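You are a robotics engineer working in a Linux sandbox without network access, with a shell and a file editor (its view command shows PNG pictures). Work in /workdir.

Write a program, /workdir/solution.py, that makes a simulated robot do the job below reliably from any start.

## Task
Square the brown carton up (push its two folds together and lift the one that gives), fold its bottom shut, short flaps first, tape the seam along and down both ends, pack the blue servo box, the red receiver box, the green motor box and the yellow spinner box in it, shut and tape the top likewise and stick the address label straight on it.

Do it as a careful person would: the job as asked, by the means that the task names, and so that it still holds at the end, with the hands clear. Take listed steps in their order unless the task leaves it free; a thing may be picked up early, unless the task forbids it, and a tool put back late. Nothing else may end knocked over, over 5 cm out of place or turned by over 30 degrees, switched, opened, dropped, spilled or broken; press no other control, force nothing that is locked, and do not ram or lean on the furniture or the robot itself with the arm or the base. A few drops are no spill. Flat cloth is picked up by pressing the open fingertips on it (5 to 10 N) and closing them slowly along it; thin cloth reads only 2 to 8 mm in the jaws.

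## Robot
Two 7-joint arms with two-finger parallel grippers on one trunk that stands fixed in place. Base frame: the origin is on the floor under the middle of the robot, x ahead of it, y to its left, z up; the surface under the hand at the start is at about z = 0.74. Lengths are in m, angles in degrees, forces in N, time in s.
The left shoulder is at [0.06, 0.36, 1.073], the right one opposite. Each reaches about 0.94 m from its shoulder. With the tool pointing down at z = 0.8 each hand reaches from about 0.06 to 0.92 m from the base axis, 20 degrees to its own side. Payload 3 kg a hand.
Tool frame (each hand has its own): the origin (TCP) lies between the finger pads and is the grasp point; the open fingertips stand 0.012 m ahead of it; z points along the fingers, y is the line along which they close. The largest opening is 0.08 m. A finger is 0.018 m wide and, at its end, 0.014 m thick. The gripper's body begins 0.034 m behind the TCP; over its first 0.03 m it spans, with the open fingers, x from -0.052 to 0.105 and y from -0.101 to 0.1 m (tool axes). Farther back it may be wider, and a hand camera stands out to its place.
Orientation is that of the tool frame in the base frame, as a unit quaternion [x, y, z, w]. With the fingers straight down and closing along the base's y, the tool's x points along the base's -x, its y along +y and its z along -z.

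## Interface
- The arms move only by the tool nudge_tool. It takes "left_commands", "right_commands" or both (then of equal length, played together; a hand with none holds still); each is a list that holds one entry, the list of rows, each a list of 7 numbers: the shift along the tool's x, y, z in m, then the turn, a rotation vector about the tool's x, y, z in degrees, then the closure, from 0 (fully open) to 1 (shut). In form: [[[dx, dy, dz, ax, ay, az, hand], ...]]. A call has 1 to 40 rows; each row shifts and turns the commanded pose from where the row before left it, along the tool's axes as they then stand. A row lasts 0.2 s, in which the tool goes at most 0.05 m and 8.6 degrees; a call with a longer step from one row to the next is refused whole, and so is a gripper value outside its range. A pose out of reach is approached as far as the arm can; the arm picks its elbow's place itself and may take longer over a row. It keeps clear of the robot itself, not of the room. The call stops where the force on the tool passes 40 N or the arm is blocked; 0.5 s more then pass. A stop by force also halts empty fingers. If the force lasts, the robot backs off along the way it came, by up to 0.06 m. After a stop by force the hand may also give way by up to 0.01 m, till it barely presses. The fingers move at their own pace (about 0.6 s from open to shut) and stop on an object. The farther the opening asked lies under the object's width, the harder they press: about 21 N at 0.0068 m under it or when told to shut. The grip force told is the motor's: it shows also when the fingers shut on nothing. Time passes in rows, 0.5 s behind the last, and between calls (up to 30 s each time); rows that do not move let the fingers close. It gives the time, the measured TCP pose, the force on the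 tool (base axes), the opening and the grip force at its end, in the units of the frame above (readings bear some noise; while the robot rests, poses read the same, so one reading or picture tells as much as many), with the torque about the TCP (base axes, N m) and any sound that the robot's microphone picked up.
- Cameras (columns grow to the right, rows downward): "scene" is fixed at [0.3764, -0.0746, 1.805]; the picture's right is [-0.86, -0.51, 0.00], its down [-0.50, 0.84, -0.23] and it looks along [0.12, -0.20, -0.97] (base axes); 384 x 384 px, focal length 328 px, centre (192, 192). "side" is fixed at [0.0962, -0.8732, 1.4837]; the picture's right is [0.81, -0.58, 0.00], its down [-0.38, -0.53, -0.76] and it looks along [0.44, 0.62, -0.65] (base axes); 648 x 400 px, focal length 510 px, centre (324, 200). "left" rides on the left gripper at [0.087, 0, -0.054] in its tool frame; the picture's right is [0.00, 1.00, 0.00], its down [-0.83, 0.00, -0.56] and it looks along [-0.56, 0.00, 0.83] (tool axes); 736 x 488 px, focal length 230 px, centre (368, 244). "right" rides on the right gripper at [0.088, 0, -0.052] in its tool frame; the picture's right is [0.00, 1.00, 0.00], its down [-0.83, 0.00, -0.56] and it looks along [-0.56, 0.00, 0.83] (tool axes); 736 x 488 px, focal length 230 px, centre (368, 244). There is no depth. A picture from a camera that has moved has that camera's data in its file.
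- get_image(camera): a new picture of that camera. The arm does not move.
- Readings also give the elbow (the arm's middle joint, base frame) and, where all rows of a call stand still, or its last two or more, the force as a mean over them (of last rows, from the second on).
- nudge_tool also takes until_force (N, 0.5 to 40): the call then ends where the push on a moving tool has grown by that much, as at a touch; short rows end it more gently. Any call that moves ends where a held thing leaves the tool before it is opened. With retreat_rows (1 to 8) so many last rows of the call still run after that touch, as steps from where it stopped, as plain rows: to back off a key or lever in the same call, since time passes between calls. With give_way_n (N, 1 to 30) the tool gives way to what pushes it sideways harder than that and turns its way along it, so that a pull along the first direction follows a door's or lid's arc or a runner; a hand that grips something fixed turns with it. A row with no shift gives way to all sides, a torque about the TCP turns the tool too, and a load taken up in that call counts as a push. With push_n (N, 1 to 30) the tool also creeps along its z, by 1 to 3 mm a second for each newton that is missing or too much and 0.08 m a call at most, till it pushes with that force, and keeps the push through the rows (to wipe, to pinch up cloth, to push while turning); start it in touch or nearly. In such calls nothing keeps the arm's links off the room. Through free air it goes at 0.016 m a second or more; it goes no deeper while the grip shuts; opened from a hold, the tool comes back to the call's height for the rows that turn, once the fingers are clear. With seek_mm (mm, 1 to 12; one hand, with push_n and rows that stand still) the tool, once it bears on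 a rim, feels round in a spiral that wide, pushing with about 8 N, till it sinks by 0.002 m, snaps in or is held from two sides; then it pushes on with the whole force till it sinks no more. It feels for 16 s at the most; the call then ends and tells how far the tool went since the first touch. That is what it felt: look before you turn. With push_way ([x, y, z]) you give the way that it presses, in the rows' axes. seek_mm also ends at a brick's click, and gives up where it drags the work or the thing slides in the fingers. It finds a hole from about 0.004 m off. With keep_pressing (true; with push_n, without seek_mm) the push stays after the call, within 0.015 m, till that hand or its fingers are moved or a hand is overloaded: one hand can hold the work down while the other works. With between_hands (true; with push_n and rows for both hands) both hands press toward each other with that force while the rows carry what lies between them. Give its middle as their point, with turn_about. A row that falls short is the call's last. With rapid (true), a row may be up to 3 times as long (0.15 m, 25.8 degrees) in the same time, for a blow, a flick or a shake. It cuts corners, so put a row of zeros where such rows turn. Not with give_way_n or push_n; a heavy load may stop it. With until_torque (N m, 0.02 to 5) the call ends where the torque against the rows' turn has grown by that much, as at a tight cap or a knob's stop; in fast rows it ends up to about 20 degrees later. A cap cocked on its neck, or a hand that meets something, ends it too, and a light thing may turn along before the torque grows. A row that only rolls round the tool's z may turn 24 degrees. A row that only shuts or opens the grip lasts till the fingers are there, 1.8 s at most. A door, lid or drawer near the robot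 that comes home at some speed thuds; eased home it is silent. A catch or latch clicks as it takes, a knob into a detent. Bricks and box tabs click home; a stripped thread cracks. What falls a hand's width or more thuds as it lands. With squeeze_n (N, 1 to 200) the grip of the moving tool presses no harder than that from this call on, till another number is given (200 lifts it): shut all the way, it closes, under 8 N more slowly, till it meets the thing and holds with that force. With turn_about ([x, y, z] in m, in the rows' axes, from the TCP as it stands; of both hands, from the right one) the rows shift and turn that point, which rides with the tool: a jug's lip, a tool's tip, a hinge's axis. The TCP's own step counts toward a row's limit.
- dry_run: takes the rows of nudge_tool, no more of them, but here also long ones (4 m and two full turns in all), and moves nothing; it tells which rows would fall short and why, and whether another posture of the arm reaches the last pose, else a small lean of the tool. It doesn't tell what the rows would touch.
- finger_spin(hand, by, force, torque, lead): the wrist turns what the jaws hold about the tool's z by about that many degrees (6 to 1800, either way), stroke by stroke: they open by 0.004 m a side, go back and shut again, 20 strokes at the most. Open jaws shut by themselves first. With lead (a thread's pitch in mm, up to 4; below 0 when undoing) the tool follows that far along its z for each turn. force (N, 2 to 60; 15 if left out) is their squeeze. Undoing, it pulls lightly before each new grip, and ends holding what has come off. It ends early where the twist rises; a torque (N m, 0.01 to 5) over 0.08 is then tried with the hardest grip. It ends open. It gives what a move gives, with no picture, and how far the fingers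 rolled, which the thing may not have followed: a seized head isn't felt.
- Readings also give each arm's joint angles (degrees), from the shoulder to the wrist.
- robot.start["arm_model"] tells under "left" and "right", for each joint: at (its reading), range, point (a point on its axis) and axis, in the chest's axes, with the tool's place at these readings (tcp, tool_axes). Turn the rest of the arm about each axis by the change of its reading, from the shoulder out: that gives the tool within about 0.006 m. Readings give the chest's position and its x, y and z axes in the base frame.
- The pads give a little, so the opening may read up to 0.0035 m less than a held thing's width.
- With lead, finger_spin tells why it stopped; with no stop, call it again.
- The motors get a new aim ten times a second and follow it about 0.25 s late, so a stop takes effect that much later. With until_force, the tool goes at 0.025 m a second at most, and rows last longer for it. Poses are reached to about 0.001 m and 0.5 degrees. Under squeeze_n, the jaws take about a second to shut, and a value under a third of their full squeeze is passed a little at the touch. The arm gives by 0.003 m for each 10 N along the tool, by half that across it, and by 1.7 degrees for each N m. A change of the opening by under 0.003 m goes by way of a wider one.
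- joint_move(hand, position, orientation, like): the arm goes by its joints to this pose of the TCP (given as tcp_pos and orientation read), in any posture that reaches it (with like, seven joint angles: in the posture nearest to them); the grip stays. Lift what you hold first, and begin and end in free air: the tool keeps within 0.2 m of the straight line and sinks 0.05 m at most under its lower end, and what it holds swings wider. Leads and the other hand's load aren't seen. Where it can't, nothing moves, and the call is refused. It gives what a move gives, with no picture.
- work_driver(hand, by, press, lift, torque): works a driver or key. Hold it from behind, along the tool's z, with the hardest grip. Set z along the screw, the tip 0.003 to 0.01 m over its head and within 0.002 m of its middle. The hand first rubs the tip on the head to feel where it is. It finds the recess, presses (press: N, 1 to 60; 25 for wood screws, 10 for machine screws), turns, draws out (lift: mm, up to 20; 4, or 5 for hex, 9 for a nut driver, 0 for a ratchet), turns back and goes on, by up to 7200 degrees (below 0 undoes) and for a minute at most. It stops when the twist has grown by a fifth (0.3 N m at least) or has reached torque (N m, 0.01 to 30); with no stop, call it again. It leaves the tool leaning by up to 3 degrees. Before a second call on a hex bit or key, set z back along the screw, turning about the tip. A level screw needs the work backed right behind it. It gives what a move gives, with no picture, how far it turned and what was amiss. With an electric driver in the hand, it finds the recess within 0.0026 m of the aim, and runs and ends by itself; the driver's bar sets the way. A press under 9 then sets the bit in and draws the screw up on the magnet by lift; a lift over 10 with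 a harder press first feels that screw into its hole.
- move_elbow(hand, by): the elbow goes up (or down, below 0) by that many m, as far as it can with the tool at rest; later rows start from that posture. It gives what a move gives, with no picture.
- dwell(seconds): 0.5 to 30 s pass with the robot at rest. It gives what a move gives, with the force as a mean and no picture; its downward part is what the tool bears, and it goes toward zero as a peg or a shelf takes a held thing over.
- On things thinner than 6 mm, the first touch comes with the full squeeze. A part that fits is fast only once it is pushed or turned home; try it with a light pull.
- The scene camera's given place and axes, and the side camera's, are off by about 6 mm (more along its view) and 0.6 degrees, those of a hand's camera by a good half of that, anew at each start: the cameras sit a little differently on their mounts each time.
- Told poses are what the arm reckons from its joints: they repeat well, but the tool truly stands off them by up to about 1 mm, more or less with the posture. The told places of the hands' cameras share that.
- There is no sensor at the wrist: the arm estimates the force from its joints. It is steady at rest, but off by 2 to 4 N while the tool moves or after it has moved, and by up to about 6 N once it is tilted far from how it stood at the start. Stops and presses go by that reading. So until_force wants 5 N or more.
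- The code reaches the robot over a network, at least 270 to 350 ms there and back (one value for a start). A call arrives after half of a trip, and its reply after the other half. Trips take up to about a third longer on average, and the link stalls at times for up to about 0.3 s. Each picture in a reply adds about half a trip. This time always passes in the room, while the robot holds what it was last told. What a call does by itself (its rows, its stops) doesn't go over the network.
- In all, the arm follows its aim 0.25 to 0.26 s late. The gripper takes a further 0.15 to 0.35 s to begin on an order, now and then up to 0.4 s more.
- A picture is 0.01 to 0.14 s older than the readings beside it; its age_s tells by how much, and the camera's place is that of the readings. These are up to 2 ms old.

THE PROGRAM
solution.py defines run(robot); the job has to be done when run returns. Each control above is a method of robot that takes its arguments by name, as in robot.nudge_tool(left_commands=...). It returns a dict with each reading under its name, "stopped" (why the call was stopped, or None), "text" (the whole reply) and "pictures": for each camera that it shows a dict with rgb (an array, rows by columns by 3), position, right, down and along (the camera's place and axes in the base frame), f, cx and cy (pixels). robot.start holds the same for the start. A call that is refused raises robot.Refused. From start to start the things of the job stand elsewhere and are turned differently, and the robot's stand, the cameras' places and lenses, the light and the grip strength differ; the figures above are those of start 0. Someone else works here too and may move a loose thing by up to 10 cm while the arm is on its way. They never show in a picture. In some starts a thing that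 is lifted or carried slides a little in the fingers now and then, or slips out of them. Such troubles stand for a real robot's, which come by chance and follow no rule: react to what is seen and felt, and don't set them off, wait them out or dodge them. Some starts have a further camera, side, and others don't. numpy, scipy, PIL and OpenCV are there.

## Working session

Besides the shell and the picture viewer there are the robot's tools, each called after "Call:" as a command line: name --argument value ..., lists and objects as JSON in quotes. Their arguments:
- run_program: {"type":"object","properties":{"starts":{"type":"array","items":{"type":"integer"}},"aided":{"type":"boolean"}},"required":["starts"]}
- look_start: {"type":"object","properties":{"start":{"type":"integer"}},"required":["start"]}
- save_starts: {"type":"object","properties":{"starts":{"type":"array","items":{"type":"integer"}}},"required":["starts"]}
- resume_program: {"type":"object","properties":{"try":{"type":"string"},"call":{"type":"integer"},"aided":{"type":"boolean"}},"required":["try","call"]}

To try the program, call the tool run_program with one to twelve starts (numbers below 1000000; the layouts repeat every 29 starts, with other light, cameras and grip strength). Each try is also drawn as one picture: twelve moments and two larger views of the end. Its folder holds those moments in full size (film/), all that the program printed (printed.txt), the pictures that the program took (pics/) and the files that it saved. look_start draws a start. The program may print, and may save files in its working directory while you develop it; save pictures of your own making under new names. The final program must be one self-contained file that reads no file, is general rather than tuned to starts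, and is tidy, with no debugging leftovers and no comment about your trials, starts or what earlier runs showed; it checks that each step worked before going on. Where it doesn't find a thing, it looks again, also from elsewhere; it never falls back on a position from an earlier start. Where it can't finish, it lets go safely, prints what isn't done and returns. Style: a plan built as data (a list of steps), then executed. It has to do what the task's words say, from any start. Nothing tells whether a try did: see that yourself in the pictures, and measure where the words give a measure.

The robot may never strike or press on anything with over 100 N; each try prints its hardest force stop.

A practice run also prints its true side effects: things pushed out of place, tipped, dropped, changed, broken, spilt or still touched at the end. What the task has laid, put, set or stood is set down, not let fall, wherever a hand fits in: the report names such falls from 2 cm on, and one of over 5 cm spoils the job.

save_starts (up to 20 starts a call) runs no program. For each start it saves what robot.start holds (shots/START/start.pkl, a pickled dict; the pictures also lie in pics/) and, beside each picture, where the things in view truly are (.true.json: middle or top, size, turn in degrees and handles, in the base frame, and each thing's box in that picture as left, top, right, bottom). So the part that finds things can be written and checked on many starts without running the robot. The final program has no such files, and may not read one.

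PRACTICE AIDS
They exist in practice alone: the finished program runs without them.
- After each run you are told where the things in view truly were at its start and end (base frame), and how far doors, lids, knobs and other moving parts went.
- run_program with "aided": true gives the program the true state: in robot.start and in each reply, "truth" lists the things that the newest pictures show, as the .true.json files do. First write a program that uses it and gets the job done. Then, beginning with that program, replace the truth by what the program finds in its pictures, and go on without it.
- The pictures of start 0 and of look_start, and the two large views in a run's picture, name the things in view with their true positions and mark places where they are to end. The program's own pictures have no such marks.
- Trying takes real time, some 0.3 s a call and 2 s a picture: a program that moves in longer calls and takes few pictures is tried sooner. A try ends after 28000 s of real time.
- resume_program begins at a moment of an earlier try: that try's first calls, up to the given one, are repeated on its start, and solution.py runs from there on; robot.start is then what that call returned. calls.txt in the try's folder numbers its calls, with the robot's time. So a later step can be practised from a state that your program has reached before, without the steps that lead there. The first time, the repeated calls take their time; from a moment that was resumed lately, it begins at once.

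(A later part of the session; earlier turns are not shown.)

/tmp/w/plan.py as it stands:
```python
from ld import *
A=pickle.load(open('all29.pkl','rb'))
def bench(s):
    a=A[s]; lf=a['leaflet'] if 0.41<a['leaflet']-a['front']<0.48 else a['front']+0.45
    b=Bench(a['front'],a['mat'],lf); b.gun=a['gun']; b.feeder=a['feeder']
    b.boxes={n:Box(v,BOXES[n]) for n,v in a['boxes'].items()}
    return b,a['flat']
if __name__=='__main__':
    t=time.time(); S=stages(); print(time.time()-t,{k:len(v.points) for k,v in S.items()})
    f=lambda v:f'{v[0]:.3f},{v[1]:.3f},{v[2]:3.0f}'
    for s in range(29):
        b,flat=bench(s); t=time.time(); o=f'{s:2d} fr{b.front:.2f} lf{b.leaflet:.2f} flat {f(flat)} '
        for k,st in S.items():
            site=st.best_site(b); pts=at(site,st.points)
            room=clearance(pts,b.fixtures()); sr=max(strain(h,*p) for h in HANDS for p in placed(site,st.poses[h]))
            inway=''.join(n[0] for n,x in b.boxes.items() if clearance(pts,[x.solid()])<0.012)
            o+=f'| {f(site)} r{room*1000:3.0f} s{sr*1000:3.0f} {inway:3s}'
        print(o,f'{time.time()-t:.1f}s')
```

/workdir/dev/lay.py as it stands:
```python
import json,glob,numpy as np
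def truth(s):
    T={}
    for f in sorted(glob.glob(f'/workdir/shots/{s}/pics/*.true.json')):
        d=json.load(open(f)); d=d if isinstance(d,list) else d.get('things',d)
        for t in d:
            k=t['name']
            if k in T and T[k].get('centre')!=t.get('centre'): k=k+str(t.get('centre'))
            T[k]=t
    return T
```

```bash
cd /workdir; cat src/p4*.py src/p5*.py src/p7*.py; cat dev/wrap.py dev/build.py dev/exp.py dev/lg
```

```text
# ---------------------------------------------------------------- where to work

ELBOW_ROOM = 0.012
SQUARING_SHIFT = 0.036
PACKING_TILTS, ANY_TILTS = (22, 12, 30), (10, 0, 22, -12, 34)


def filled(pieces):
    """Points all over the pieces."""
    return np.vstack([a + (b - a) * np.linspace(0, 1, 2 + int(np.linalg.norm(b - a) / 0.025))[:, None]
                      for piece in pieces for a, b in itertools.combinations(piece, 2)])


def thinned(points, pitch=0.012):
    return points[np.unique(np.round(points / pitch), axis=0, return_index=True)[1]]


class Stage:
    """The room that the hands and the carton need at one place of work, in the carton's frame."""

    def __init__(self, wish, footing, pieces, pairs=(), left=(), right=()):
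        self.wish, self.footing = vec(*wish), footing
        self.poses = {"left": [*left, *(pair[0] for pair in pairs)], "right": [*right, *(pair[1] for pair in pairs)]}
        points = np.vstack([filled(pieces)] + [hand_points(pose) for hand in HANDS for pose in self.poses[hand]])
        self.points = thinned(points[(points[:, 2] < TABLE + 0.11) | (points[:, 0] > 0.16)])

    def costs(self, bench, sites):
        """How unfit each of these sites, all of one yaw, is for the work."""
        shifts, yaw = (sites * (1, 1, 0))[:, None], (0, 0, sites[0, 2])
        points = at(yaw, self.points) + shifts
        room = clearance(points, bench.fixtures())
        cost = 3 * np.maximum(0.02 - room, 0) + 12 * np.maximum(0.006 - room, 0)
        for hand in HANDS:
            p, R = map(np.array, zip(*placed(yaw, self.poses[hand])))
            cost += 8 * np.maximum(strain(hand, p + shifts, R).max(axis=1), 0)
        cost += 4 * np.maximum(bench.front + self.footing - sites[:, 0], 0)
        for box in bench.boxes.values():
            cost += 0.012 * (clearance(points, [box.solid()]) < ELBOW_ROOM)
        return cost + np.linalg.norm((sites - self.wish) * (0.5, 1, 0.002), axis=1)

    def cost(self, bench, site):
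        return self.costs(bench, vec(*site[:3])[None])[0]

    def best_site(self, bench, extra=lambda sites: 0):
        grids = [self.wish + plane(ramp(-0.09, 0.09, 0.01), ramp(-0.09, 0.06, 0.01), yaw).reshape(-1, 3) for yaw in (-10, -5, 0, 5, 10)]
        return np.vstack(grids)[np.argmin(np.concatenate([self.costs(bench, sites) + extra(sites) for sites in grids]))]


def tape_poses(top):
    return [taping(LENGTH + 0.022, top - 0.055, 112), taping(LENGTH, top, 110), taping(-LENGTH - 0.01, top, 20),
            taping(-LENGTH - 0.01, top - 0.055, 20), taping(-LENGTH - 0.05, top - 0.055, 55)]


def stages():
    """The places where the carton is opened, where its bottom is shut, where it is packed, and labelled."""
    high, low, squared = ON_FLAPS + HEIGHT + CARD, ON_BOTTOM + HEIGHT + CARD, (0, -SQUARING_SHIFT - 0.005, 0)
    return {
        "lying": Stage((0.53, -0.3, 0), 0.09, tube_shape(2) + [at(squared, piece) for piece in tube_shape(90) + tube_shape(135)],
                       [(backstop(-0.012, 8), lifter(0, -0.012)), (backstop(0, 28), lifter(90, 0))]
                       + [placed(squared, clamp(TABLE + 0.108, LENGTH + out, 35, 0)) for out in (0, 0.03)]),
        "bottom up": Stage((0.565, -0.31, 0), 0.115, [np.vstack([ring(0.135, z) for z in (TABLE, high)])],
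                           [clamp(ON_FLAPS, LENGTH + 0.03, 15, 90), placed((0, 0, 90), on_short_flaps(-25)),
                            on_long_flaps(ON_FLAPS, -25), clamp(ON_FLAPS - 0.015, WIDTH + 0.02, 35, -90),
                            clamp(ON_FLAPS - 0.015, WIDTH, 35, -90)],
                           [over_seam(high, 0), beside_seam(high, 0)], tape_poses(high)),
        "top up": Stage((0.545, -0.315, 0), 0.105, upright_shape(ON_BOTTOM, -60, -25, -125, -125),
                        [clamp(ON_BOTTOM + 0.015, WIDTH + out, 28, 90) for out in (0, 0.03)]
                        + [in_long_flaps(-125), on_long_flaps(ON_BOTTOM, -78)],
                        [on_rim(0), over_seam(low, 0), beside_seam(low, 0)], tape_poses(low) + [on_short_flap(X, -30)]),
        "label": Stage((0.56, -0.31, 0), 0.08, upright_shape(ON_BOTTOM, 90, 90, 90, 90), [],
                       [on_label(0.015, 0), on_label(0.1, 0)], [laying(angle) for angle in (51, 13)]),
    }


class Box:
    def __init__(self, site, size):
        self.site, self.size = vec(*site), size

    def solid(self):
        return Solid(self.site, *box_shape(self.size)[0][[0, -1]])

    def grasp(self, quarter, tilt, askew=0):
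        """The hand's pose on the box, the width that it grips, and the box's extent along the hand's x."""
        R = turn(Z, self.site[2] + 90 * quarter + askew) @ DOWN @ turn(Y, tilt)
        return (vec(*self.site[:2], TABLE + self.size[2] - 0.001), R), self.size[1 - quarter % 2], self.size[quarter % 2]


class Bench:
    """What is known of the table and the things on it."""

    def __init__(self, front, mat, leaflet):
        self.front, self.mat, self.leaflet = front, mat, leaflet
        self.feeder = self.gun = None
        self.boxes = {}

    def area(self):
        return self.front, self.front + 0.52, self.mat - 0.85, self.mat - 0.015

    def fixtures(self, gun=True):
        solids = [Solid((self.leaflet, 0, 0), (0, -0.8, TABLE), (0.1, -0.2, TABLE + 0.3), tilt=30), Solid(self.feeder, *FEEDER),
                  Solid(self.feeder, (-LABEL[0] / 2, -0.046, LABEL_Z - 0.006), (LABEL[0] / 2, 0.046, LABEL_Z + 0.002))]
        if gun:
            x, y = GUN_ROLL
            solids += [Solid(self.gun, (x - a, y - b, TABLE), (x + a, y + b, GUN_Z + 0.029)) for a, b in ((0.055, 0.03), (0.03, 0.055))]
            solids += [Solid(self.gun, (-0.07, -0.013, TABLE), (0.013, 0.03, GUN_Z + 0.029)), Solid(self.gun, *GUN_HANDLE)]
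        return solids

    def others(self, name):
        return [box.solid() for other, box in self.boxes.items() if other != name]

    def best_grasp(self, box, solids, tilts):
        """The grasp with most room and easiest reach: (shortfall, quarter turns, tilt, askew)."""
        cloths, ranked = Solid((0, self.mat, 0), (0, 0.025, TABLE), (1.2, 0.5, TABLE + 0.085)), []
        for quarter, tilt, askew in itertools.product(range(4), tilts, (0, -12, 12)):
            pose, width, _ = box.grasp(quarter, tilt, askew)
            points = hand_points(pose, min(width + 0.022, 0.08))
            points = np.vstack([points, points + Z * 0.03])
            twist = abs(swing_twist("right", pose)[1] - wrist_middle("right", pose))
            shortfall = (max(0.005 - clearance(points, solids), 0) + max(strain("right", *pose) - 0.012, 0)
                         + max(twist - 150, 0) * 0.002 + 0.1 * max(-clearance(points, [cloths]) - 0.01, 0))
            wish = (max(0.015 - clearance(points, solids + [cloths]), 0) * 0.1 + 2e-5 * (abs(tilt - tilts[0]) + 4 * abs(askew))
                    + 0.02 * width + 3e-6 * twist)
            ranked.append((shortfall + wish, shortfall, quarter, tilt, askew))
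        return min(ranked)[1:]

    def slide(self, start, goal):
        """The sites through which the flat carton is best drawn from one site to another."""
        points, fixtures = thinned(filled(tube_shape(2))), self.fixtures()
        first, last = beside(start, 0, -0.075), beside(goal, 0, -0.075)
        ways = [np.vstack([np.linspace(first, first + (last - first) * shares + vec(*detour, 0), 7),
                           np.linspace(first + (last - first) * shares + vec(*detour, 0), last, 7)[1:]])
                for shares in ((0.5, 0.5, 0.5), (0.7, 0.7, 0.1), (0.1, 0.1, 0.9), (1, 0, 0.5), (0, 1, 0.5))
                for detour in ((0, 0), (-0.025, 0), (0, 0.02), (0, -0.02))]

        def cost(way):
            room = clearance(np.array([at(beside(site, 0, 0.075), points) for site in way]), fixtures)
            return np.sum(np.maximum(0.015 - room, 0)) + 0.05 * np.linalg.norm(np.diff(way[:, :2], axis=0), axis=1).sum()

        return [beside(site, 0, 0.075) for site in min(ways, key=cost)]

    def spot_for(self, name, grasp, busy, carton):
        """A site to put a box down, out of the busy points, from which it can be packed later."""
        box, (quarter, tilt, askew) = self.boxes[name], grasp
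        solids = self.fixtures() + self.others(name)
        grid = plane(ramp(self.front + 0.04, 0.84, 0.015), ramp(self.mat - 0.78, self.mat - 0.04, 0.015), TABLE + 0.02).reshape(-1, 3)
        room = np.minimum(clearance(grid[:, None], solids), cKDTree(busy[:, :2]).query(grid[:, :2])[0])
        costs = 6 * np.maximum(0.06 - room, 0) + 0.3 * np.linalg.norm(grid[:, :2] - box.site[:2], axis=1)
        ranked = []
        for index in np.argsort(costs)[:60]:
            for heading in (0, 90, 180, -90):
                moved_box = Box((*grid[index, :2], heading - 90 * quarter), box.size)
                pose, width, _ = moved_box.grasp(quarter, tilt)
                shortfall = (max(0.008 - clearance(hand_points(pose, width + 0.015), solids), 0) + max(strain("right", *pose) - 0.01, 0)
                             + max(0.014 - clearance(busy, [moved_box.solid()]), 0)
                             + max(0.012 - clearance(filled(box_shape(box.size)) @ turn(Z, moved_box.site[2]).T + grid[index] * (1, 1, 0), solids), 0))
                ranked.append((costs[index] + 30 * shortfall + 1e-4 * abs(wrap(moved_box.site[2] - box.site[2])), moved_box))
        ranked = sorted(ranked, key=lambda entry: entry[0])[:12]
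        return min(ranked, key=lambda entry: entry[0] + 20 * self.best_grasp(entry[1], solids + carton, PACKING_TILTS)[0])[1]


# ---------------------------------------------------------------- finding things

SURVEY = [
    (view((0.45, 0.02, 1.15), (0.72, -0.06, TABLE), 80), view((0.44, -0.5, 1.15), (0.66, -0.5, TABLE), 90)),
    (view((0.42, 0.08, 1.02), (0.78, -0.2, TABLE), 52), view((0.44, -0.62, 1.02), (0.82, -0.42, TABLE), 118)),
    (view((0.58, 0.06, 1.08), (0.64, 0.01, TABLE), 55), view((0.6, -0.6, 1.08), (0.65, -0.57, TABLE), 125)),
    (view((0.66, 0.13, 1.12), (0.66, -0.17, TABLE), 0), view((0.58, -0.66, 1.12), (0.58, -0.38, TABLE), 180)),
]
SITE_SPREAD = (0.02, 0.02, 20)


class Eyes:
    """The cameras on the hands."""

    def __init__(self, robot, arms):
        self.robot, self.arms = robot, arms
        self.mounts, self.casts = {hand: np.zeros(6) for hand in HANDS}, {}

    def look(self, *hands):
        pictures = [Picture(hand, self.robot.get_image(camera=hand)["pictures"][hand], self.arms.width(hand), self.mounts[hand])
                    for hand in hands]
        for picture in pictures if self.casts else ():
            picture.balance(self.casts[picture.hand])
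        return pictures

    def survey(self, ceiling):
        """Pictures of the whole table. The first survey also calibrates the cameras."""
        pictures = []
        self.arms.opening.update(left=0.08, right=0.08)
        for pair in SURVEY:
            self.arms.travel(ceiling, *pair)
            pictures += self.look(*HANDS)
        if not self.casts:
            self.mounts = calibrate(pictures)
            for picture in pictures:
                picture.correct(self.mounts[picture.hand])
            self.casts = {hand: table_cast([p for p in pictures if p.hand == hand]) for hand in HANDS}
            for picture in pictures:
                picture.balance(self.casts[picture.hand])
        return pictures


def find(pictures, kind, pieces, yaws, region, turns=(0,), count=1, **options):
    """Fits of a rigid shape, the best one first, each as (site, support)."""
    fits = [fit(pictures, kind, standing(lambda: pieces), site + Z * extra, SITE_SPREAD, **options)
            for site in search(pictures, kind, pieces, yaws, region, count) for extra in turns]
    return sorted(fits, key=lambda found: -found[1])


def find_gun(pictures, bench):
    pictures = [picture for picture in pictures if picture.eye[1] < -0.3]
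    return find(pictures, "gun", gun_shape(), np.arange(-90, 90, 6), (bench.front + 0.1, bench.front + 0.65, -1.0, -0.4))[0]


def find_feeder(pictures, bench):
    """The site of the label on its feeder."""
    region, fits = (bench.front + 0.1, bench.front + 0.6, -0.35, bench.mat), []
    for site, support in find(pictures, "dark", feeder_shape(), np.arange(-45, 46, 6), region, (-30, 0, 30), 3):
        site, more = fit(pictures, "paper", standing(label_shape), site, (0.004, 0.004, 2), (4, 3, 3))
        fits.append((site, (support + more) / 2))
    return max(fits, key=lambda found: found[1])


def find_flat(pictures, bench):
    return find(pictures, "card", tube_shape(2), np.arange(-90, 90, 6), bench.area())[0]


def find_box(pictures, bench, name, size):
    for picture in pictures:
        picture.hide([at(bench.gun, piece) for piece in gun_shape()])
    return find(pictures, name, box_shape(size), np.arange(0, 180, 15), bench.area(), range(0, 180, 30), 3, reaches=(6, 4, 3, 3))[0]


class Carton:
    """Where the carton is and how it stands: lying (middle None) with its wall's angle, or upright with its flaps'."""

    def __init__(self, site, middle, angles):
        self.site, self.middle, self.angles = vec(*site), middle, vec(*angles)

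    def shape(self, *angles):
        return tube_shape(*angles) if self.middle is None else upright_shape(self.middle, *angles)

    def corners(self):
        return at(self.site, np.vstack(self.shape(*self.angles)))

    def solid(self):
        corners = np.vstack(self.shape(*self.angles))
        return Solid(self.site, corners.min(axis=0), corners.max(axis=0))

    def refit(self, pictures, site):
        """The carton as the pictures show it near a site, and the share of its outline that agrees."""
        model, count = standing(self.shape), len(self.angles)
        choices = np.arange(2, 120, 8) if self.middle is None else np.arange(-110, 91, 10)
        values, support = fit(pictures, "card", model, vec(*site, *self.angles), SITE_SPREAD + (5,) * count)
        for index in range(3, 3 + count):
            trials = [np.where(np.arange(len(values)) == index, angle, values) for angle in (values[index], *choices)]
            values = max(trials, key=lambda trial: overlap(pictures, "card", model(trial)) - 2 * abs(trial - values).sum())
        values, support = fit(pictures, "card", model, values, SITE_SPREAD + (10,) * count)
        return Carton(values[:3], self.middle, values[3:]), support

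    def seek(self, pictures, reach=0.14):
        """The same, if it may have been moved."""
        found = self.refit(pictures, self.site)
        x, y, yaw = self.site
        for angles in [self.angles] + [(2,), (30,), (60,), (88,)] * (self.middle is None):
            if found[1] < 0.6:
                guess = Carton(self.site, self.middle, angles)
                site = search(pictures, "card", guess.shape(*angles), yaw + np.arange(-42, 43, 6), (x - reach, x + reach, y - reach, y + reach))[0]
                found = max(found, guess.refit(pictures, site), key=lambda entry: entry[1])
        return found
ATTEMPTS = 4


def attempt(job, name, step, *arguments):
    """Do one step, anew if it fails. Tells whether it got done."""
    for count in range(ATTEMPTS):
        try:
            if count:
                job.recover()
            step(job, *arguments)
            return True
        except (Trouble, job.arms.robot.Refused) as trouble:
            print(f"While trying to {name}: {trouble}")
    return False


def run(robot):
    job = Job(robot)
    for index, entry in enumerate(PLAN):
        if not attempt(job, *entry):
            print("Not done: " + "; ".join(name for name, *_ in PLAN[index:]))
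            return
    print("The carton is packed, taped and labelled.")


# ================================================================ development wrapper
import pickle, sys, os, time, json
CONF = json.loads('@CONF@')
LOG = open('log.txt', 'w', buffering=1)
def log(*a): print(*a, file=LOG)
def mm(v, k=1000, d=0): return ",".join(f"{x*k:.{d}f}" for x in v)
def thing(T, name): return next((t for t in T or [] if t['name'] == name), None)

SEEN = {}
def brief(T):
    out = ''
    for s, key in brief_all(T):
        if SEEN.get(key) != s.replace('-0 ', '0 '): out += s
        SEEN[key] = s.replace('-0 ', '0 ')
    return out

def brief_all(T):
    for t in sorted(T or [], key=lambda t: t['name']):
        n = t['name']; s = ''
        if n == 'brown carton': s += f"C[{mm(t['centre'])} y{t['yaw']:.0f} t{t['tilt']}] "
        elif n.startswith('brown carton') and 'now' in t:
            w = n.split()[2:]; s += w[0][0].upper() + w[1][0] + f"={t['now']:.0f} "
        elif 'centre' in t and (n.endswith(' box') or 'gun' in n or 'label' in n):
            s += f"{'gun' if 'gun' in n else n[:3]}[{mm(t['centre'])} y{t.get('yaw', 0):.0f} t{t.get('tilt')}] "
        yield s, n

class Spy:
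    def __init__(self, robot):
        self.robot, self.start, self.Refused, self.n, self.truth, self.last = robot, robot.start, robot.Refused, 0, robot.start.get('truth'), robot.start
        self.shots, self.peak = [], 0
    def __getattr__(self, name):
        def call(**k):
            self.n += 1
            r = getattr(self.robot, name)(**k)
            self.truth = r.get('truth', self.truth)
            who = next((f.f_code.co_name + ':' + str(f.f_lineno) for f in frames() if isinstance(f.f_locals.get('self'), Job) and f.f_code.co_name not in ('reach', 'carry', 'roll_tape')), '')
            s = f"[{self.n}] {name[:5]} {who}"
            if name == 'get_image':
                self.shots.append(dict(n=self.n, hand=k['camera'], shot=r['pictures'][k['camera']], who=who, truth=r.get('truth'), reading={a: b for a, b in self.last.items() if a not in ('pictures', 'truth', 'arm_model', 'text')}))
            elif 'clock' in r:
                self.last = r
                s += f" t{r['clock']:.0f}"
                for h in HANDS:
                    if name != 'nudge_tool' or h + '_commands' in k:
                        s += f" |{h[0].upper()} {mm(r[h+'_tcp_pos'])} F{mm(r[h+'_contact_force'],1)} w{r[h+'_width']*1000:.1f} q{mm(r[h+'_joint angles'],1)}"
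                    self.peak = max(self.peak, np.linalg.norm(r[h + '_contact_force']))
                if r['stopped']: s += ' STOP ' + str(r['stopped'])
                s += ''.join(' <' + l + '>' for l in r['text'].split('\n') if 'heard' in l or 'out of reach' in l)
            t = brief(r.get('truth'))
            if t or name != 'get_image': log(s + (' ## ' + t if t else ''))
            return r
        return call

def frames():
    f = sys._getframe(1)
    while f: yield f; f = f.f_back

def true_carton(T, like):
    f = thing(T, 'brown carton')
    if not f: return None
    if like.middle is None:
        w = thing(T, 'brown carton left wall') or thing(T, 'brown carton right wall')
        b = thing(T, 'brown carton back wall')
        angle = w['now'] if w and 'left' in w['name'] else 180 - b['now'] if b else like.angles[0]
        return Carton((*f['centre'][:2], wrap(f['yaw'] + 90)), None, [angle])
    other = thing(T, 'brown carton back wall') or thing(T, 'brown carton inside')
    if not other: return None
    a = turn(Z, f['yaw']) @ Y
    c = (vec(*f['centre']) + other['centre']) / 2 if 'centre' in other else vec(*f['centre']) + a * np.sign(a @ (vec(*other['top']) - f['centre'])) * WIDTH
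    site = vec(c[0], c[1], like.site[2] + wrap(f['yaw'] - like.site[2], 180))
    angles = like.angles.copy()
    for t in T:
        if t['name'].startswith('brown carton') and t['name'].endswith('flap') and t['pivot'][2] > c[2]:
            d = turn(Z, site[2]).T @ (vec(*t['pivot']) - c)
            angles[int(d[0] > 0) if abs(d[0]) > abs(d[1]) else 2 + int(d[1] > 0)] = t['now']
    return Carton(site, like.middle, angles)

def dump_state(job):
    b = job.bench
    return dict(n=job.arms.robot.n, opening=job.arms.opening, aim=job.arms.aim, mounts=job.eyes.mounts, casts=job.eyes.casts,
                carton=job.carton and dict(vars(job.carton)), bench=b and {**vars(b), 'boxes': {k: dict(vars(v)) for k, v in b.boxes.items()}},
                rest={k: v for k, v in vars(job).items() if k not in ('arms', 'eyes', 'stages', 'bench', 'carton')})

def load_state(job, S):
    job.arms.robot.n = S['n']; job.arms.opening, job.arms.aim = S['opening'], S['aim']
    job.eyes.mounts, job.eyes.casts = S['mounts'], S['casts']
    if S['carton']: job.carton = Carton(**S['carton'])
    if S['bench']:
        job.bench = Bench(0, 0, 0); vars(job.bench).update(S['bench']); job.bench.boxes = {k: Box(**v) for k, v in S['bench']['boxes'].items()}
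    vars(job).update(S['rest'])

_see, _stock, _seek, _fit = Job.see_carton, Job.take_stock, Carton.seek, fit
def seek(self, *a, **k):
    c, q = _seek(self, *a, **k); log(f"   SEEK {mm(c.site[:2])} y{c.site[2]:.1f} a{mm(c.angles,1)} q{q:.2f}"); return c, q
def fit(*a, **k):
    v, q = _fit(*a, **k)
    if isinstance(sys._getframe(1).f_locals.get('self'), Job): log(f"   FIT {a[1]} {mm(v[:2])} {mm(v[2:],1,1)} q{q:.2f} from {mm(a[3][:2])} {mm(a[3][2:],1,1)}")
    return v, q
def see(job):
    spy, before = job.arms.robot, job.carton
    belief = dict(site=before.site.copy(), middle=before.middle, angles=before.angles.copy())
    try: c = _see(job)
    except Trouble as e:
        if not (CONF.get('override') and 'found' in str(e)): raise
        c = before
    t = true_carton(spy.truth, c)
    spy.shots[-1]['belief'] = belief; spy.shots[-1]['true'] = t and dict(vars(t))
    if t:
        e = c.site - t.site; bad = np.abs(e * (1, 1, 0.0015)).max() > 0.003 or np.abs(c.angles - t.angles).max() > 12
        log(f"   SEE err {mm(e[:2],1000,1)} y{e[2]:.1f} angles {mm(c.angles,1)} true {mm(t.angles,1)} at {mm(t.site[:2])} y{t.site[2]:.1f}" + (' BAD' if bad else ''))
        if bad and CONF.get('override'): job.carton = t
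    return job.carton
def stock(job):
    _stock(job); b = job.bench
    log(f"   STOCK front {b.front:.3f} mat {b.mat:.3f} leaflet {b.leaflet:.3f} carton {np.round(job.carton.site,3)} gun {np.round(b.gun,3)} feeder {np.round(b.feeder,3)}", {k: np.round(v.site, 3).tolist() for k, v in b.boxes.items()})
Job.see_carton, Job.take_stock, Carton.seek = see, stock, seek
PLAN[0] = (PLAN[0][0], stock)
ATTEMPTS = CONF.get('attempts', ATTEMPTS)

def run(robot):
    spy = Spy(robot); job = Job(spy); first = 0
    if CONF.get('resume'):
        first = CONF['step']; load_state(job, pickle.load(open(f"/workdir/runs/{CONF['resume']}/state{first}.pkl", 'rb')))
    _print = print
    try:
        for index, entry in list(enumerate(PLAN))[first:CONF.get('last', 99) + 1]:
            pickle.dump(dump_state(job), open(f'state{index}.pkl', 'wb'))
            log(f"==== {index} {entry[0]} after call {spy.n} cpu {time.process_time():.0f}"); spy.peak = 0
            ok = attempt(job, *entry)
            log(f"   peak {spy.peak:.0f} sites", {k: np.round(v, 3).tolist() for k, v in job.sites.items()} if index == 1 else '')
            if not ok:
                print('FAILED at', index, 'call', spy.n); break
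        else:
            pickle.dump(dump_state(job), open(f'state{index + 1}.pkl', 'wb')); print('END call', spy.n)
    finally:
        for s in spy.shots:
            ok, png = cv2.imencode('.png', np.asarray(s['shot']['rgb'], np.uint8), [cv2.IMWRITE_PNG_COMPRESSION, 1]); s['shot'] = {**s['shot'], 'rgb': png}
        pickle.dump(dict(shots=spy.shots, mounts=job.eyes.mounts, casts=job.eyes.casts), open('shots.pkl', 'wb'))
#!/usr/bin/env python3
"""build.py final | build.py [key=value ...]"""
import sys, glob, json, py_compile, re
src = ''.join(open(f).read() for f in sorted(glob.glob('/workdir/src/p*.py')))
open('/tmp/w/v.py', 'w').write(src)
if sys.argv[1:] != ['final']:
    conf = {k: (int(v) if v.isdigit() else v) for k, v in (a.split('=') for a in sys.argv[1:])}
    src += open('/workdir/dev/wrap.py').read().replace('@CONF@', json.dumps(conf))
    if 'resume' in conf:
        print([l for l in open(f"/workdir/runs/{conf['resume']}/log.txt") if l.startswith(f"==== {conf['step']} ")])
open('/workdir/solution.py', 'w').write(src); py_compile.compile('/workdir/solution.py', doraise=True)
#!/usr/bin/env python3
"""exp.py TRY STEP file : dev build whose run() loads a state and calls experiment(job) of the file"""
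import sys,subprocess
t,step,f=sys.argv[1:4]
subprocess.run(['/workdir/dev/build.py','attempts=1',f'resume={t}',f'step={step}'])
s=open('/workdir/solution.py').read()+'\n'+open(f).read()+f'\nPLAN[{step}:]=[("experiment",experiment)]\n'
open('/workdir/solution.py','w').write(s)
#!/bin/bash
# lg RUN STEP [STEP2] : the log of these steps, shortened
d=$(ls -d /workdir/runs/$1* | head -1); awk -v a="$2" -v b="${3:-$2}" '/^====/{on=($2>=a && $2<=b)} on' $d/log.txt | sed -E 's/ q-?[0-9]+(,-?[0-9]+){6}//g; s/ nudge / /'
```

View /workdir/start0/pics/000_side.png

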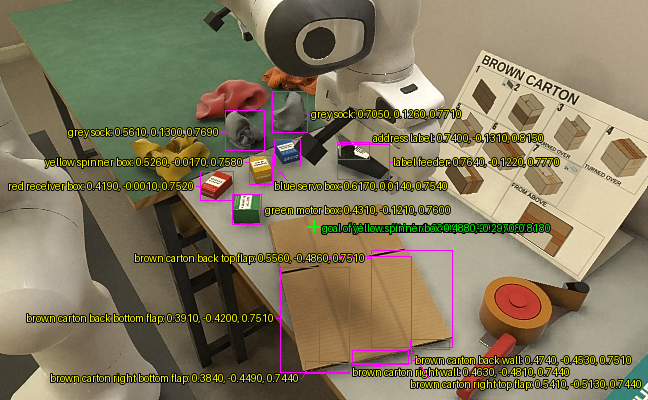

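```bash
cd /workdir; ls runs | tail -12; dev/lg 053 8 | sed -E 's/(add|blu|gre|red|yel)\[[^]]*\] //g' | cut -c1-190; cat /tmp/w/ed.py /tmp/w/ld.py /tmp/w/sh.py
```

```text
048_start27
048_start4
049_start0
049_start10
049_start7
050_start0
050_start10
051_start10
052_start10
053_start10
054_start10
055_start10
==== 8 tape the bottom after call 80 cpu 2
[81] take_gun:1359 t226 |L 351,349,1100 F-1,-0,-0 w80.0 |R 540,-685,936 F1,1,-0 w55.5
   FIT gun 730,-684 10.2 q0.69 from 730,-684 10.1
[83] take_gun:1364 t228 |R 539,-685,806 F-0,1,-0 w55.5
[84] take_gun:1365 t230 |R 540,-685,776 F0,0,1 w55.5
[85] take_gun:1367 t232 |R 540,-685,776 F-3,3,8 w21.9
[86] take_gun:1368 t234 |R 540,-685,806 F1,-0,-5 w21.9 ## gun[582,-660,799 y10 t0] 
[87] take_gun:1369 t236 |R 540,-685,1026 F0,0,-5 w21.9 ## gun[582,-660,1019 y10 t0] 
[88] tape:1393 t242 |L 499,-305,1022 F-1,-1,-1 w44.1 ## gun[582,-660,1018 y10 t0] 
[91] tape:1395 t246 |L 498,-306,934 F-4,0,10 w43.7 ## C[563,-242,866 y-179 t90] Bb=90 Fb=90 Rb=90 gun[582,-660,1019 y10 t0] 
[92] tape:1396 t253 |R 768,-323,1206 F1,-0,-2 w21.9 ## gun[777,-316,1158 y176 t91] 
[93] tape:1397 t257 |R 781,-323,1028 F1,-0,-1 w21.9 ## gun[782,-316,979 y178 t90] 
[94] tape:1397 t258 |R 774,-323,1025 F8,-0,-1 w22.2 ## C[562,-242,866 y-179 t90] gun[775,-316,976 y178 t90] 
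[95] tape:1397 t261 |R 774,-323,1076 F5,0,-3 w22.2 <heard: rip, rip> ## gun[775,-316,1027 y178 t90] 
[96] tape:1397 t266 |R 733,-322,1108 F5,-0,1 w22.0 <heard: rip> ## gun[744,-315,1059 y175 t90] 
[97] tape:1397 t271 |R 616,-320,1118 F3,0,2 w21.9 <heard: rip, rip> ## Bw=92 Rw=88 gun[637,-313,1075 y1 t90] 
[98] tape:1398 t273 |L 501,-225,997 F-1,-1,0 w44.1 ## Lw=88 
[99] tape:1400 t276 |L 563,-243,933 F-5,-2,11 w0.0 ## C[562,-243,866 y-179 t90] gun[637,-313,1075 y-1 t90] 
[100] tape:1401 t283 |R 387,-314,1107 F0,0,6 w21.9 <heard: rip, rip, rip, rip> ## gun[424,-307,1077 y-1 t90] 
[101] tape:1401 t288 |R 322,-313,1062 F0,0,-2 w21.9 ## Ft=0 gun[366,-305,1046 y-1 t90] 
[102] tape:1401 t294 |R 279,-312,1008 F-3,0,-2 w21.9 <heard: rip> ## gun[327,-305,1009 y-1 t90] 
[103] tape:1401 t296 |R 280,-311,959 F-4,-1,-2 w21.9 ## C[563,-243,866 y-179 t90] Ft=1 gun[327,-305,960 y-1 t90] 
[104] tape:1401 t303 |R 354,-314,1035 F0,0,-2 w21.9 ## gun[394,-307,1009 y-1 t90] 
[105] tape:1401 t305 |R 310,-313,1034 F1,1,-1 w21.9 ## gun[350,-306,1008 y-1 t90] 
[106] tape:1401 t307 |R 322,-313,1150 F1,0,-3 w21.9 ## gun[358,-306,1120 y-1 t90] 
[107] tape:1402 t310 |L 566,-93,1082 F-4,-2,-1 w0.0 ## C[562,-241,866 y-178 t90] 
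[108] return_gun:1374 t313 |R 420,-550,1151 F1,0,-2 w21.9 <heard: snap> ## gun[456,-543,1120 y-1 t90] 
[109] return_gun:1375 t318 |R 540,-685,1028 F0,3,-5 w21.9 ## gun[580,-660,1020 y10 t1] 
[110] return_gun:1376 t320 |R 539,-685,798 F1,1,-4 w21.9 ## Bt=1 gun[579,-660,790 y10 t1] 
[111] return_gun:1377 t322 |R 539,-684,777 F0,0,-2 w21.9 ## gun[580,-660,770 y10 t0] 
[112] return_gun:1378 t324 |R 539,-684,778 F1,2,1 w55.9 ## gun[580,-660,769 y10 t0] 
[113] return_gun:1379 t326 |R 540,-684,927 F-0,1,-0 w55.9
[114] see_carton:1103 t332 |L 516,-199,1053 F-2,0,-0 w79.6 |R 606,-422,1054 F1,-0,0 w80.0
   SEEK 559,-318 y0.5 a88,86,85,90 q0.56
   SEE err -1.7,-0.3 y-1.5 angles 88,86,85,90 true 90,90,90,90 at 561,-318 y2.0
   peak 14 sites 
def sub(f,a,b):
    f=f if f.startswith('/') else '/workdir/src/'+[n for n in __import__('os').listdir('/workdir/src') if n.startswith(f)][0]
    s=open(f).read(); assert s.count(a)==1,(f,s.count(a),a); open(f,'w').write(s.replace(a,b))
from v import *
import pickle,time,sys,os
sys.path.insert(0,'/workdir/dev')
from lay import truth
np.set_printoptions(precision=3,suppress=True,linewidth=160)
GUN={0:(0.632,-0.641,7),4:(0.608,-0.72,32),25:(0.704,-0.701,-2),27:(0.566,-0.613,-5)}
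FLAT={4:dict(centre=(0.534,-0.374),yaw=-77)}
def err(a,b,per=360): return np.r_[(a[:2]-b[:2])*1000,wrap(a[2]-b[2],per)]
def load(s):
    S=pickle.load(open(f'/workdir/runs/048_start{s}/survey.pkl','rb'))
    P=[Picture(o['hand'],o['shot'],0.08,np.zeros(6)) for o in S]
    f=f'm{s}.pkl'
    if not os.path.exists(f): pickle.dump(calibrate(P),open(f,'wb'))
    m=pickle.load(open(f,'rb')); P=[Picture(o['hand'],o['shot'],0.08,m[o['hand']]) for o in S]
    for h in HANDS:
        Q=[p for p in P if p.hand==h]
        for p in Q: p.correct(m[h])
        c=table_cast(Q)
        for p in Q: p.balance(c)
    return P,truth(s)
def draw(p,models,free=True):
    im=p.rgb.astype(np.uint8).copy()
    if free: im[(p.free-cv2.erode(p.free,np.ones((3,3))))>0]=(0,255,255)
    for m in models:
        _,_,pts=outline(p,m,3)
        for u,v in pts: im[int(round(v)),int(round(u))]=(255,0,255)
    return im
def shots(run):
    import glob
    d=glob.glob(f'/workdir/runs/{run}*')[0]
    D=pickle.load(open(d+'/shots.pkl','rb')); out=[]
    for s in D['shots']:
        sh={**s['shot'],'rgb':cv2.imdecode(s['shot']['rgb'],cv2.IMREAD_COLOR)}
        p=Picture(s['hand'],sh,s['reading'][s['hand']+'_width'],D['mounts'][s['hand']]); p.balance(D['casts'][s['hand']]); p.meta=s; out.append(p)
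    return out
def thing(T,name): return next((t for t in T or [] if t['name'].startswith(name)),None)
import sys,pickle,glob,cv2,numpy as np
run=sys.argv[1]; ns=[int(a) for a in sys.argv[3:]]; cols=int(sys.argv[2])
d=glob.glob(f'/workdir/runs/{run}*')[0]; D=pickle.load(open(d+'/shots.pkl','rb'))
ims=[]
for n in ns:
    s=next(s for s in D['shots'] if s['n']==n); im=cv2.imdecode(s['shot']['rgb'],cv2.IMREAD_COLOR)[...,::-1].copy()
    cv2.putText(im,str(n),(5,25),0,0.8,(255,0,255),2); ims.append(im)
while len(ims)%cols: ims.append(ims[0]*0)
cv2.imwrite('/tmp/w/o.png',np.vstack([np.hstack(ims[i:i+cols]) for i in range(0,len(ims),cols)]))
```

```bash
cd /workdir; dev/lg 054 18 | sed -E 's/(add|blu|gre|red|yel)\[[^]]*\] //g' | cut -c1-190; ls runs/054*; ls dev; cat /tmp/w/mk.py
```

```text
==== 18 tape the top after call 245 cpu 1
[246] shut_long_flaps:1270 t667 |L 611,-230,984 F-2,-2,1 w0.0 |R 608,-391,989 F0,2,1 w0.0 ## C[543,-232,792 y-1 t90] Bb=90 Bt=40 Bw=92 Fb=90 Ft=40 Lt=88 Lw=88 Rt=88 Rw=88 
[249] shut_long_flaps:1272 t673 |L 610,-272,860 F-4,3,9 w0.0 |R 609,-348,859 F-1,-0,7 w0.0 ## Bt=90 Ft=90 Lb=90 Lt=90 Rt=90 
[250] tape:1398 t674 |L 610,-272,865 F-4,1,2 w0.0 ## Ft=82 
[251] tape:1400 t677 |L 482,-304,860 F-3,2,9 w24.1 ## Ft=90 
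[252] take_gun:1363 t678 |R 608,-348,887 F1,0,-0 w0.0
[253] take_gun:1365 t683 |R 539,-684,938 F0,2,0 w55.7
   FIT gun 728,-684 10.4 q0.74 from 730,-684 10.2
[255] take_gun:1370 t686 |R 537,-685,808 F1,1,0 w55.7 ## gun[580,-660,769 y10 t0] 
[256] take_gun:1371 t688 |R 537,-684,778 F1,2,1 w55.7
[257] take_gun:1373 t690 |R 538,-684,778 F-1,1,0 w21.9 ## gun[581,-659,769 y10 t0] 
[258] take_gun:1374 t691 |R 537,-686,807 F0,1,-5 w21.9 ## gun[580,-660,798 y10 t0] 
[259] take_gun:1375 t694 |R 537,-686,1028 F0,2,-5 w21.9 ## gun[579,-660,1018 y10 t0] 
[260] tape:1403 t702 |R 751,-322,1134 F1,0,-2 w21.9 ## gun[760,-313,1086 y175 t91] 
[261] tape:1404 t706 |R 765,-321,956 F1,0,-2 w21.9 ## gun[766,-311,907 y177 t91] 
[262] tape:1404 t707 |R 759,-321,954 F7,0,-0 w22.0 <heard: rip> ## C[542,-233,792 y-1 t90] gun[760,-311,905 y177 t91] 
[263] tape:1404 t710 |R 758,-321,1007 F5,1,-2 w22.2 <heard: snap, rip, rip> ## gun[759,-311,957 y177 t91] 
[264] tape:1404 t715 |R 716,-321,1035 F3,1,1 w21.9 <heard: rip> ## gun[725,-311,987 y175 t91] 
[265] tape:1404 t720 |R 600,-318,1046 F3,1,4 w21.9 <heard: rip, rip, rip> ## gun[621,-309,1001 y3 t90] 
[266] tape:1405 t722 |L 483,-224,923 F-2,0,-2 w23.9 ## gun[621,-309,1001 y4 t90] 
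[267] tape:1407 t725 |L 546,-242,859 F-5,-2,10 w0.0 ## 
[268] tape:1408 t732 |R 371,-313,1034 F1,-1,7 w21.9 <heard: rip, rip, rip, rip> ## gun[410,-304,1003 y0 t91] 
[269] tape:1408 t737 |R 305,-312,990 F-3,1,-0 w22.0 <heard: rip> ## gun[351,-302,972 y0 t90] 
[270] tape:1408 t742 |R 263,-310,936 F-6,-1,-2 w22.0 ## C[544,-232,792 y0 t90] gun[313,-301,935 y-1 t90] 
[271] tape:1408 t745 |R 263,-310,887 F-4,2,0 w22.0 <heard: rip, snap, rip> ## gun[313,-301,886 y-1 t90] 
[272] tape:1408 t751 |R 338,-312,963 F0,1,-2 w22.0 ## gun[380,-303,934 y0 t91] 
[273] tape:1408 t754 |R 294,-311,963 F2,1,-2 w22.0 ## gun[336,-302,934 y0 t90] 
[274] tape:1408 t756 |R 306,-312,1079 F0,0,-3 w21.9 <heard: snap> ## gun[343,-303,1046 y-1 t90] 
[275] tape:1409 t759 |L 548,-92,1008 F-4,-2,-3 w0.0 ## C[542,-230,792 y0 t90] lab[769,-144,777 y-90 t0] gun[343,-303,1045 y0 t90] 
[276] return_gun:1380 t762 |R 420,-550,1152 F0,1,-3 w21.9 ## gun[458,-541,1119 y0 t91] 
[277] return_gun:1381 t767 |R 537,-684,1029 F0,2,-4 w21.9 ## gun[580,-659,1018 y10 t1] 
[278] return_gun:1382 t769 |R 538,-684,799 F0,1,-4 w21.9 ## gun[581,-659,788 y10 t1] 
[279] return_gun:1383 t771 |R 537,-685,779 F-1,2,-0 w21.9 ## gun[580,-659,769 y11 t0] 
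[280] return_gun:1384 t772 |R 537,-684,779 F0,1,-0 w55.9 ## gun[581,-659,769 y10 t0] 
[281] return_gun:1385 t775 |R 537,-685,929 F-0,1,-2 w55.9
[282] see_carton:1102 t781 |L 500,-198,979 F-3,-0,0 w80.0 |R 589,-420,982 F0,0,0 w80.0
   SEEK 544,-307 y0.4 a86,86,89,86 q0.72
   SEE err -0.6,-0.4 y0.4 angles 86,86,89,86 true 90,90,90,90 at 545,-307 y-0.0
   peak 11 sites 
calls.txt
film
film.png
log.txt
pics
printed.txt
shots.pkl
solution.py
state18.pkl
state19.pkl
state20.pkl
state21.pkl
build.py
e1.py
e10.py
e11.py
e12.py
e13.py
e14.py
e15.py
e16.py
e17.py
e18.py
e19.py
e2.py
e20.py
e21.py
e22.py
e23.py
e24.py
e25.py
e3.py
e4.py
e5.py
e6.py
e7.py
e8.py
e8b.py
e9.py
exp.py
lay.py
lg
lib.py
map.py
mk.sh
mock.py
mont.py
pic.py
wrap.py
# the whole plan on the mock, with vision stubbed out
import sys,os,pickle,numpy as np
sys.path.insert(0,'/workdir/dev')
import v as S
from mock import Mock
import plan
class J(S.Job):
    def take_stock(self):
        self.bench,flat=plan.bench(self.s); self.carton=S.Carton(flat,None,[2])
    def see_carton(self): return self.carton
    def confirm_carton(self,*h): pass
S.fit=lambda pictures,kind,model,guess,*a,**k:(S.vec(*guess),1.0)
S.Eyes.look=lambda self,*h:[]
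real=S.require
S.require=lambda c,m: None if 'gripped' in str(m) else real(c,m)
for s in map(int,sys.argv[1:]):
    m=Mock(s); j=J(m); j.s=s; out=''
    for name,step,*a in S.PLAN:
        before={n:b.site.copy() for n,b in j.bench.boxes.items()} if j.bench else {}
        n0=len(m.trace); getattr(j,step.__name__)(*a)
        bad=[(S.strain(h,*t[h]),h,t[h]) for t in m.trace[n0:] for h in S.HANDS]
        if bad and max(b[0] for b in bad)>0.002:
            w,h,(p,R)=max(bad,key=lambda b:b[0]); print('    ',name,h,round(w*1000),np.round(p,2).tolist(),'z',np.round(R[:,2],1).tolist(),'rows',sum(b[0]>0.002 for b in bad))
        if name=='make room':
            f=lambda v:f'{v[0]:.2f},{v[1]:.2f},{v[2]:.0f}'
            out+=' '.join(f(v) for v in j.sites.values())+' | '+' '.join(f'{n[0]}:{f(before[n])}>{f(b.site)}' for n,b in j.bench.boxes.items() if np.abs(before[n]-b.site).max()>0)
    worst={h:max(S.strain(h,*t[h]) for t in m.trace) for h in S.HANDS}
    print(s,f"t{m.r['clock']:.0f}",'strain',{h:round(w*1000) for h,w in worst.items()},out,flush=True)
```

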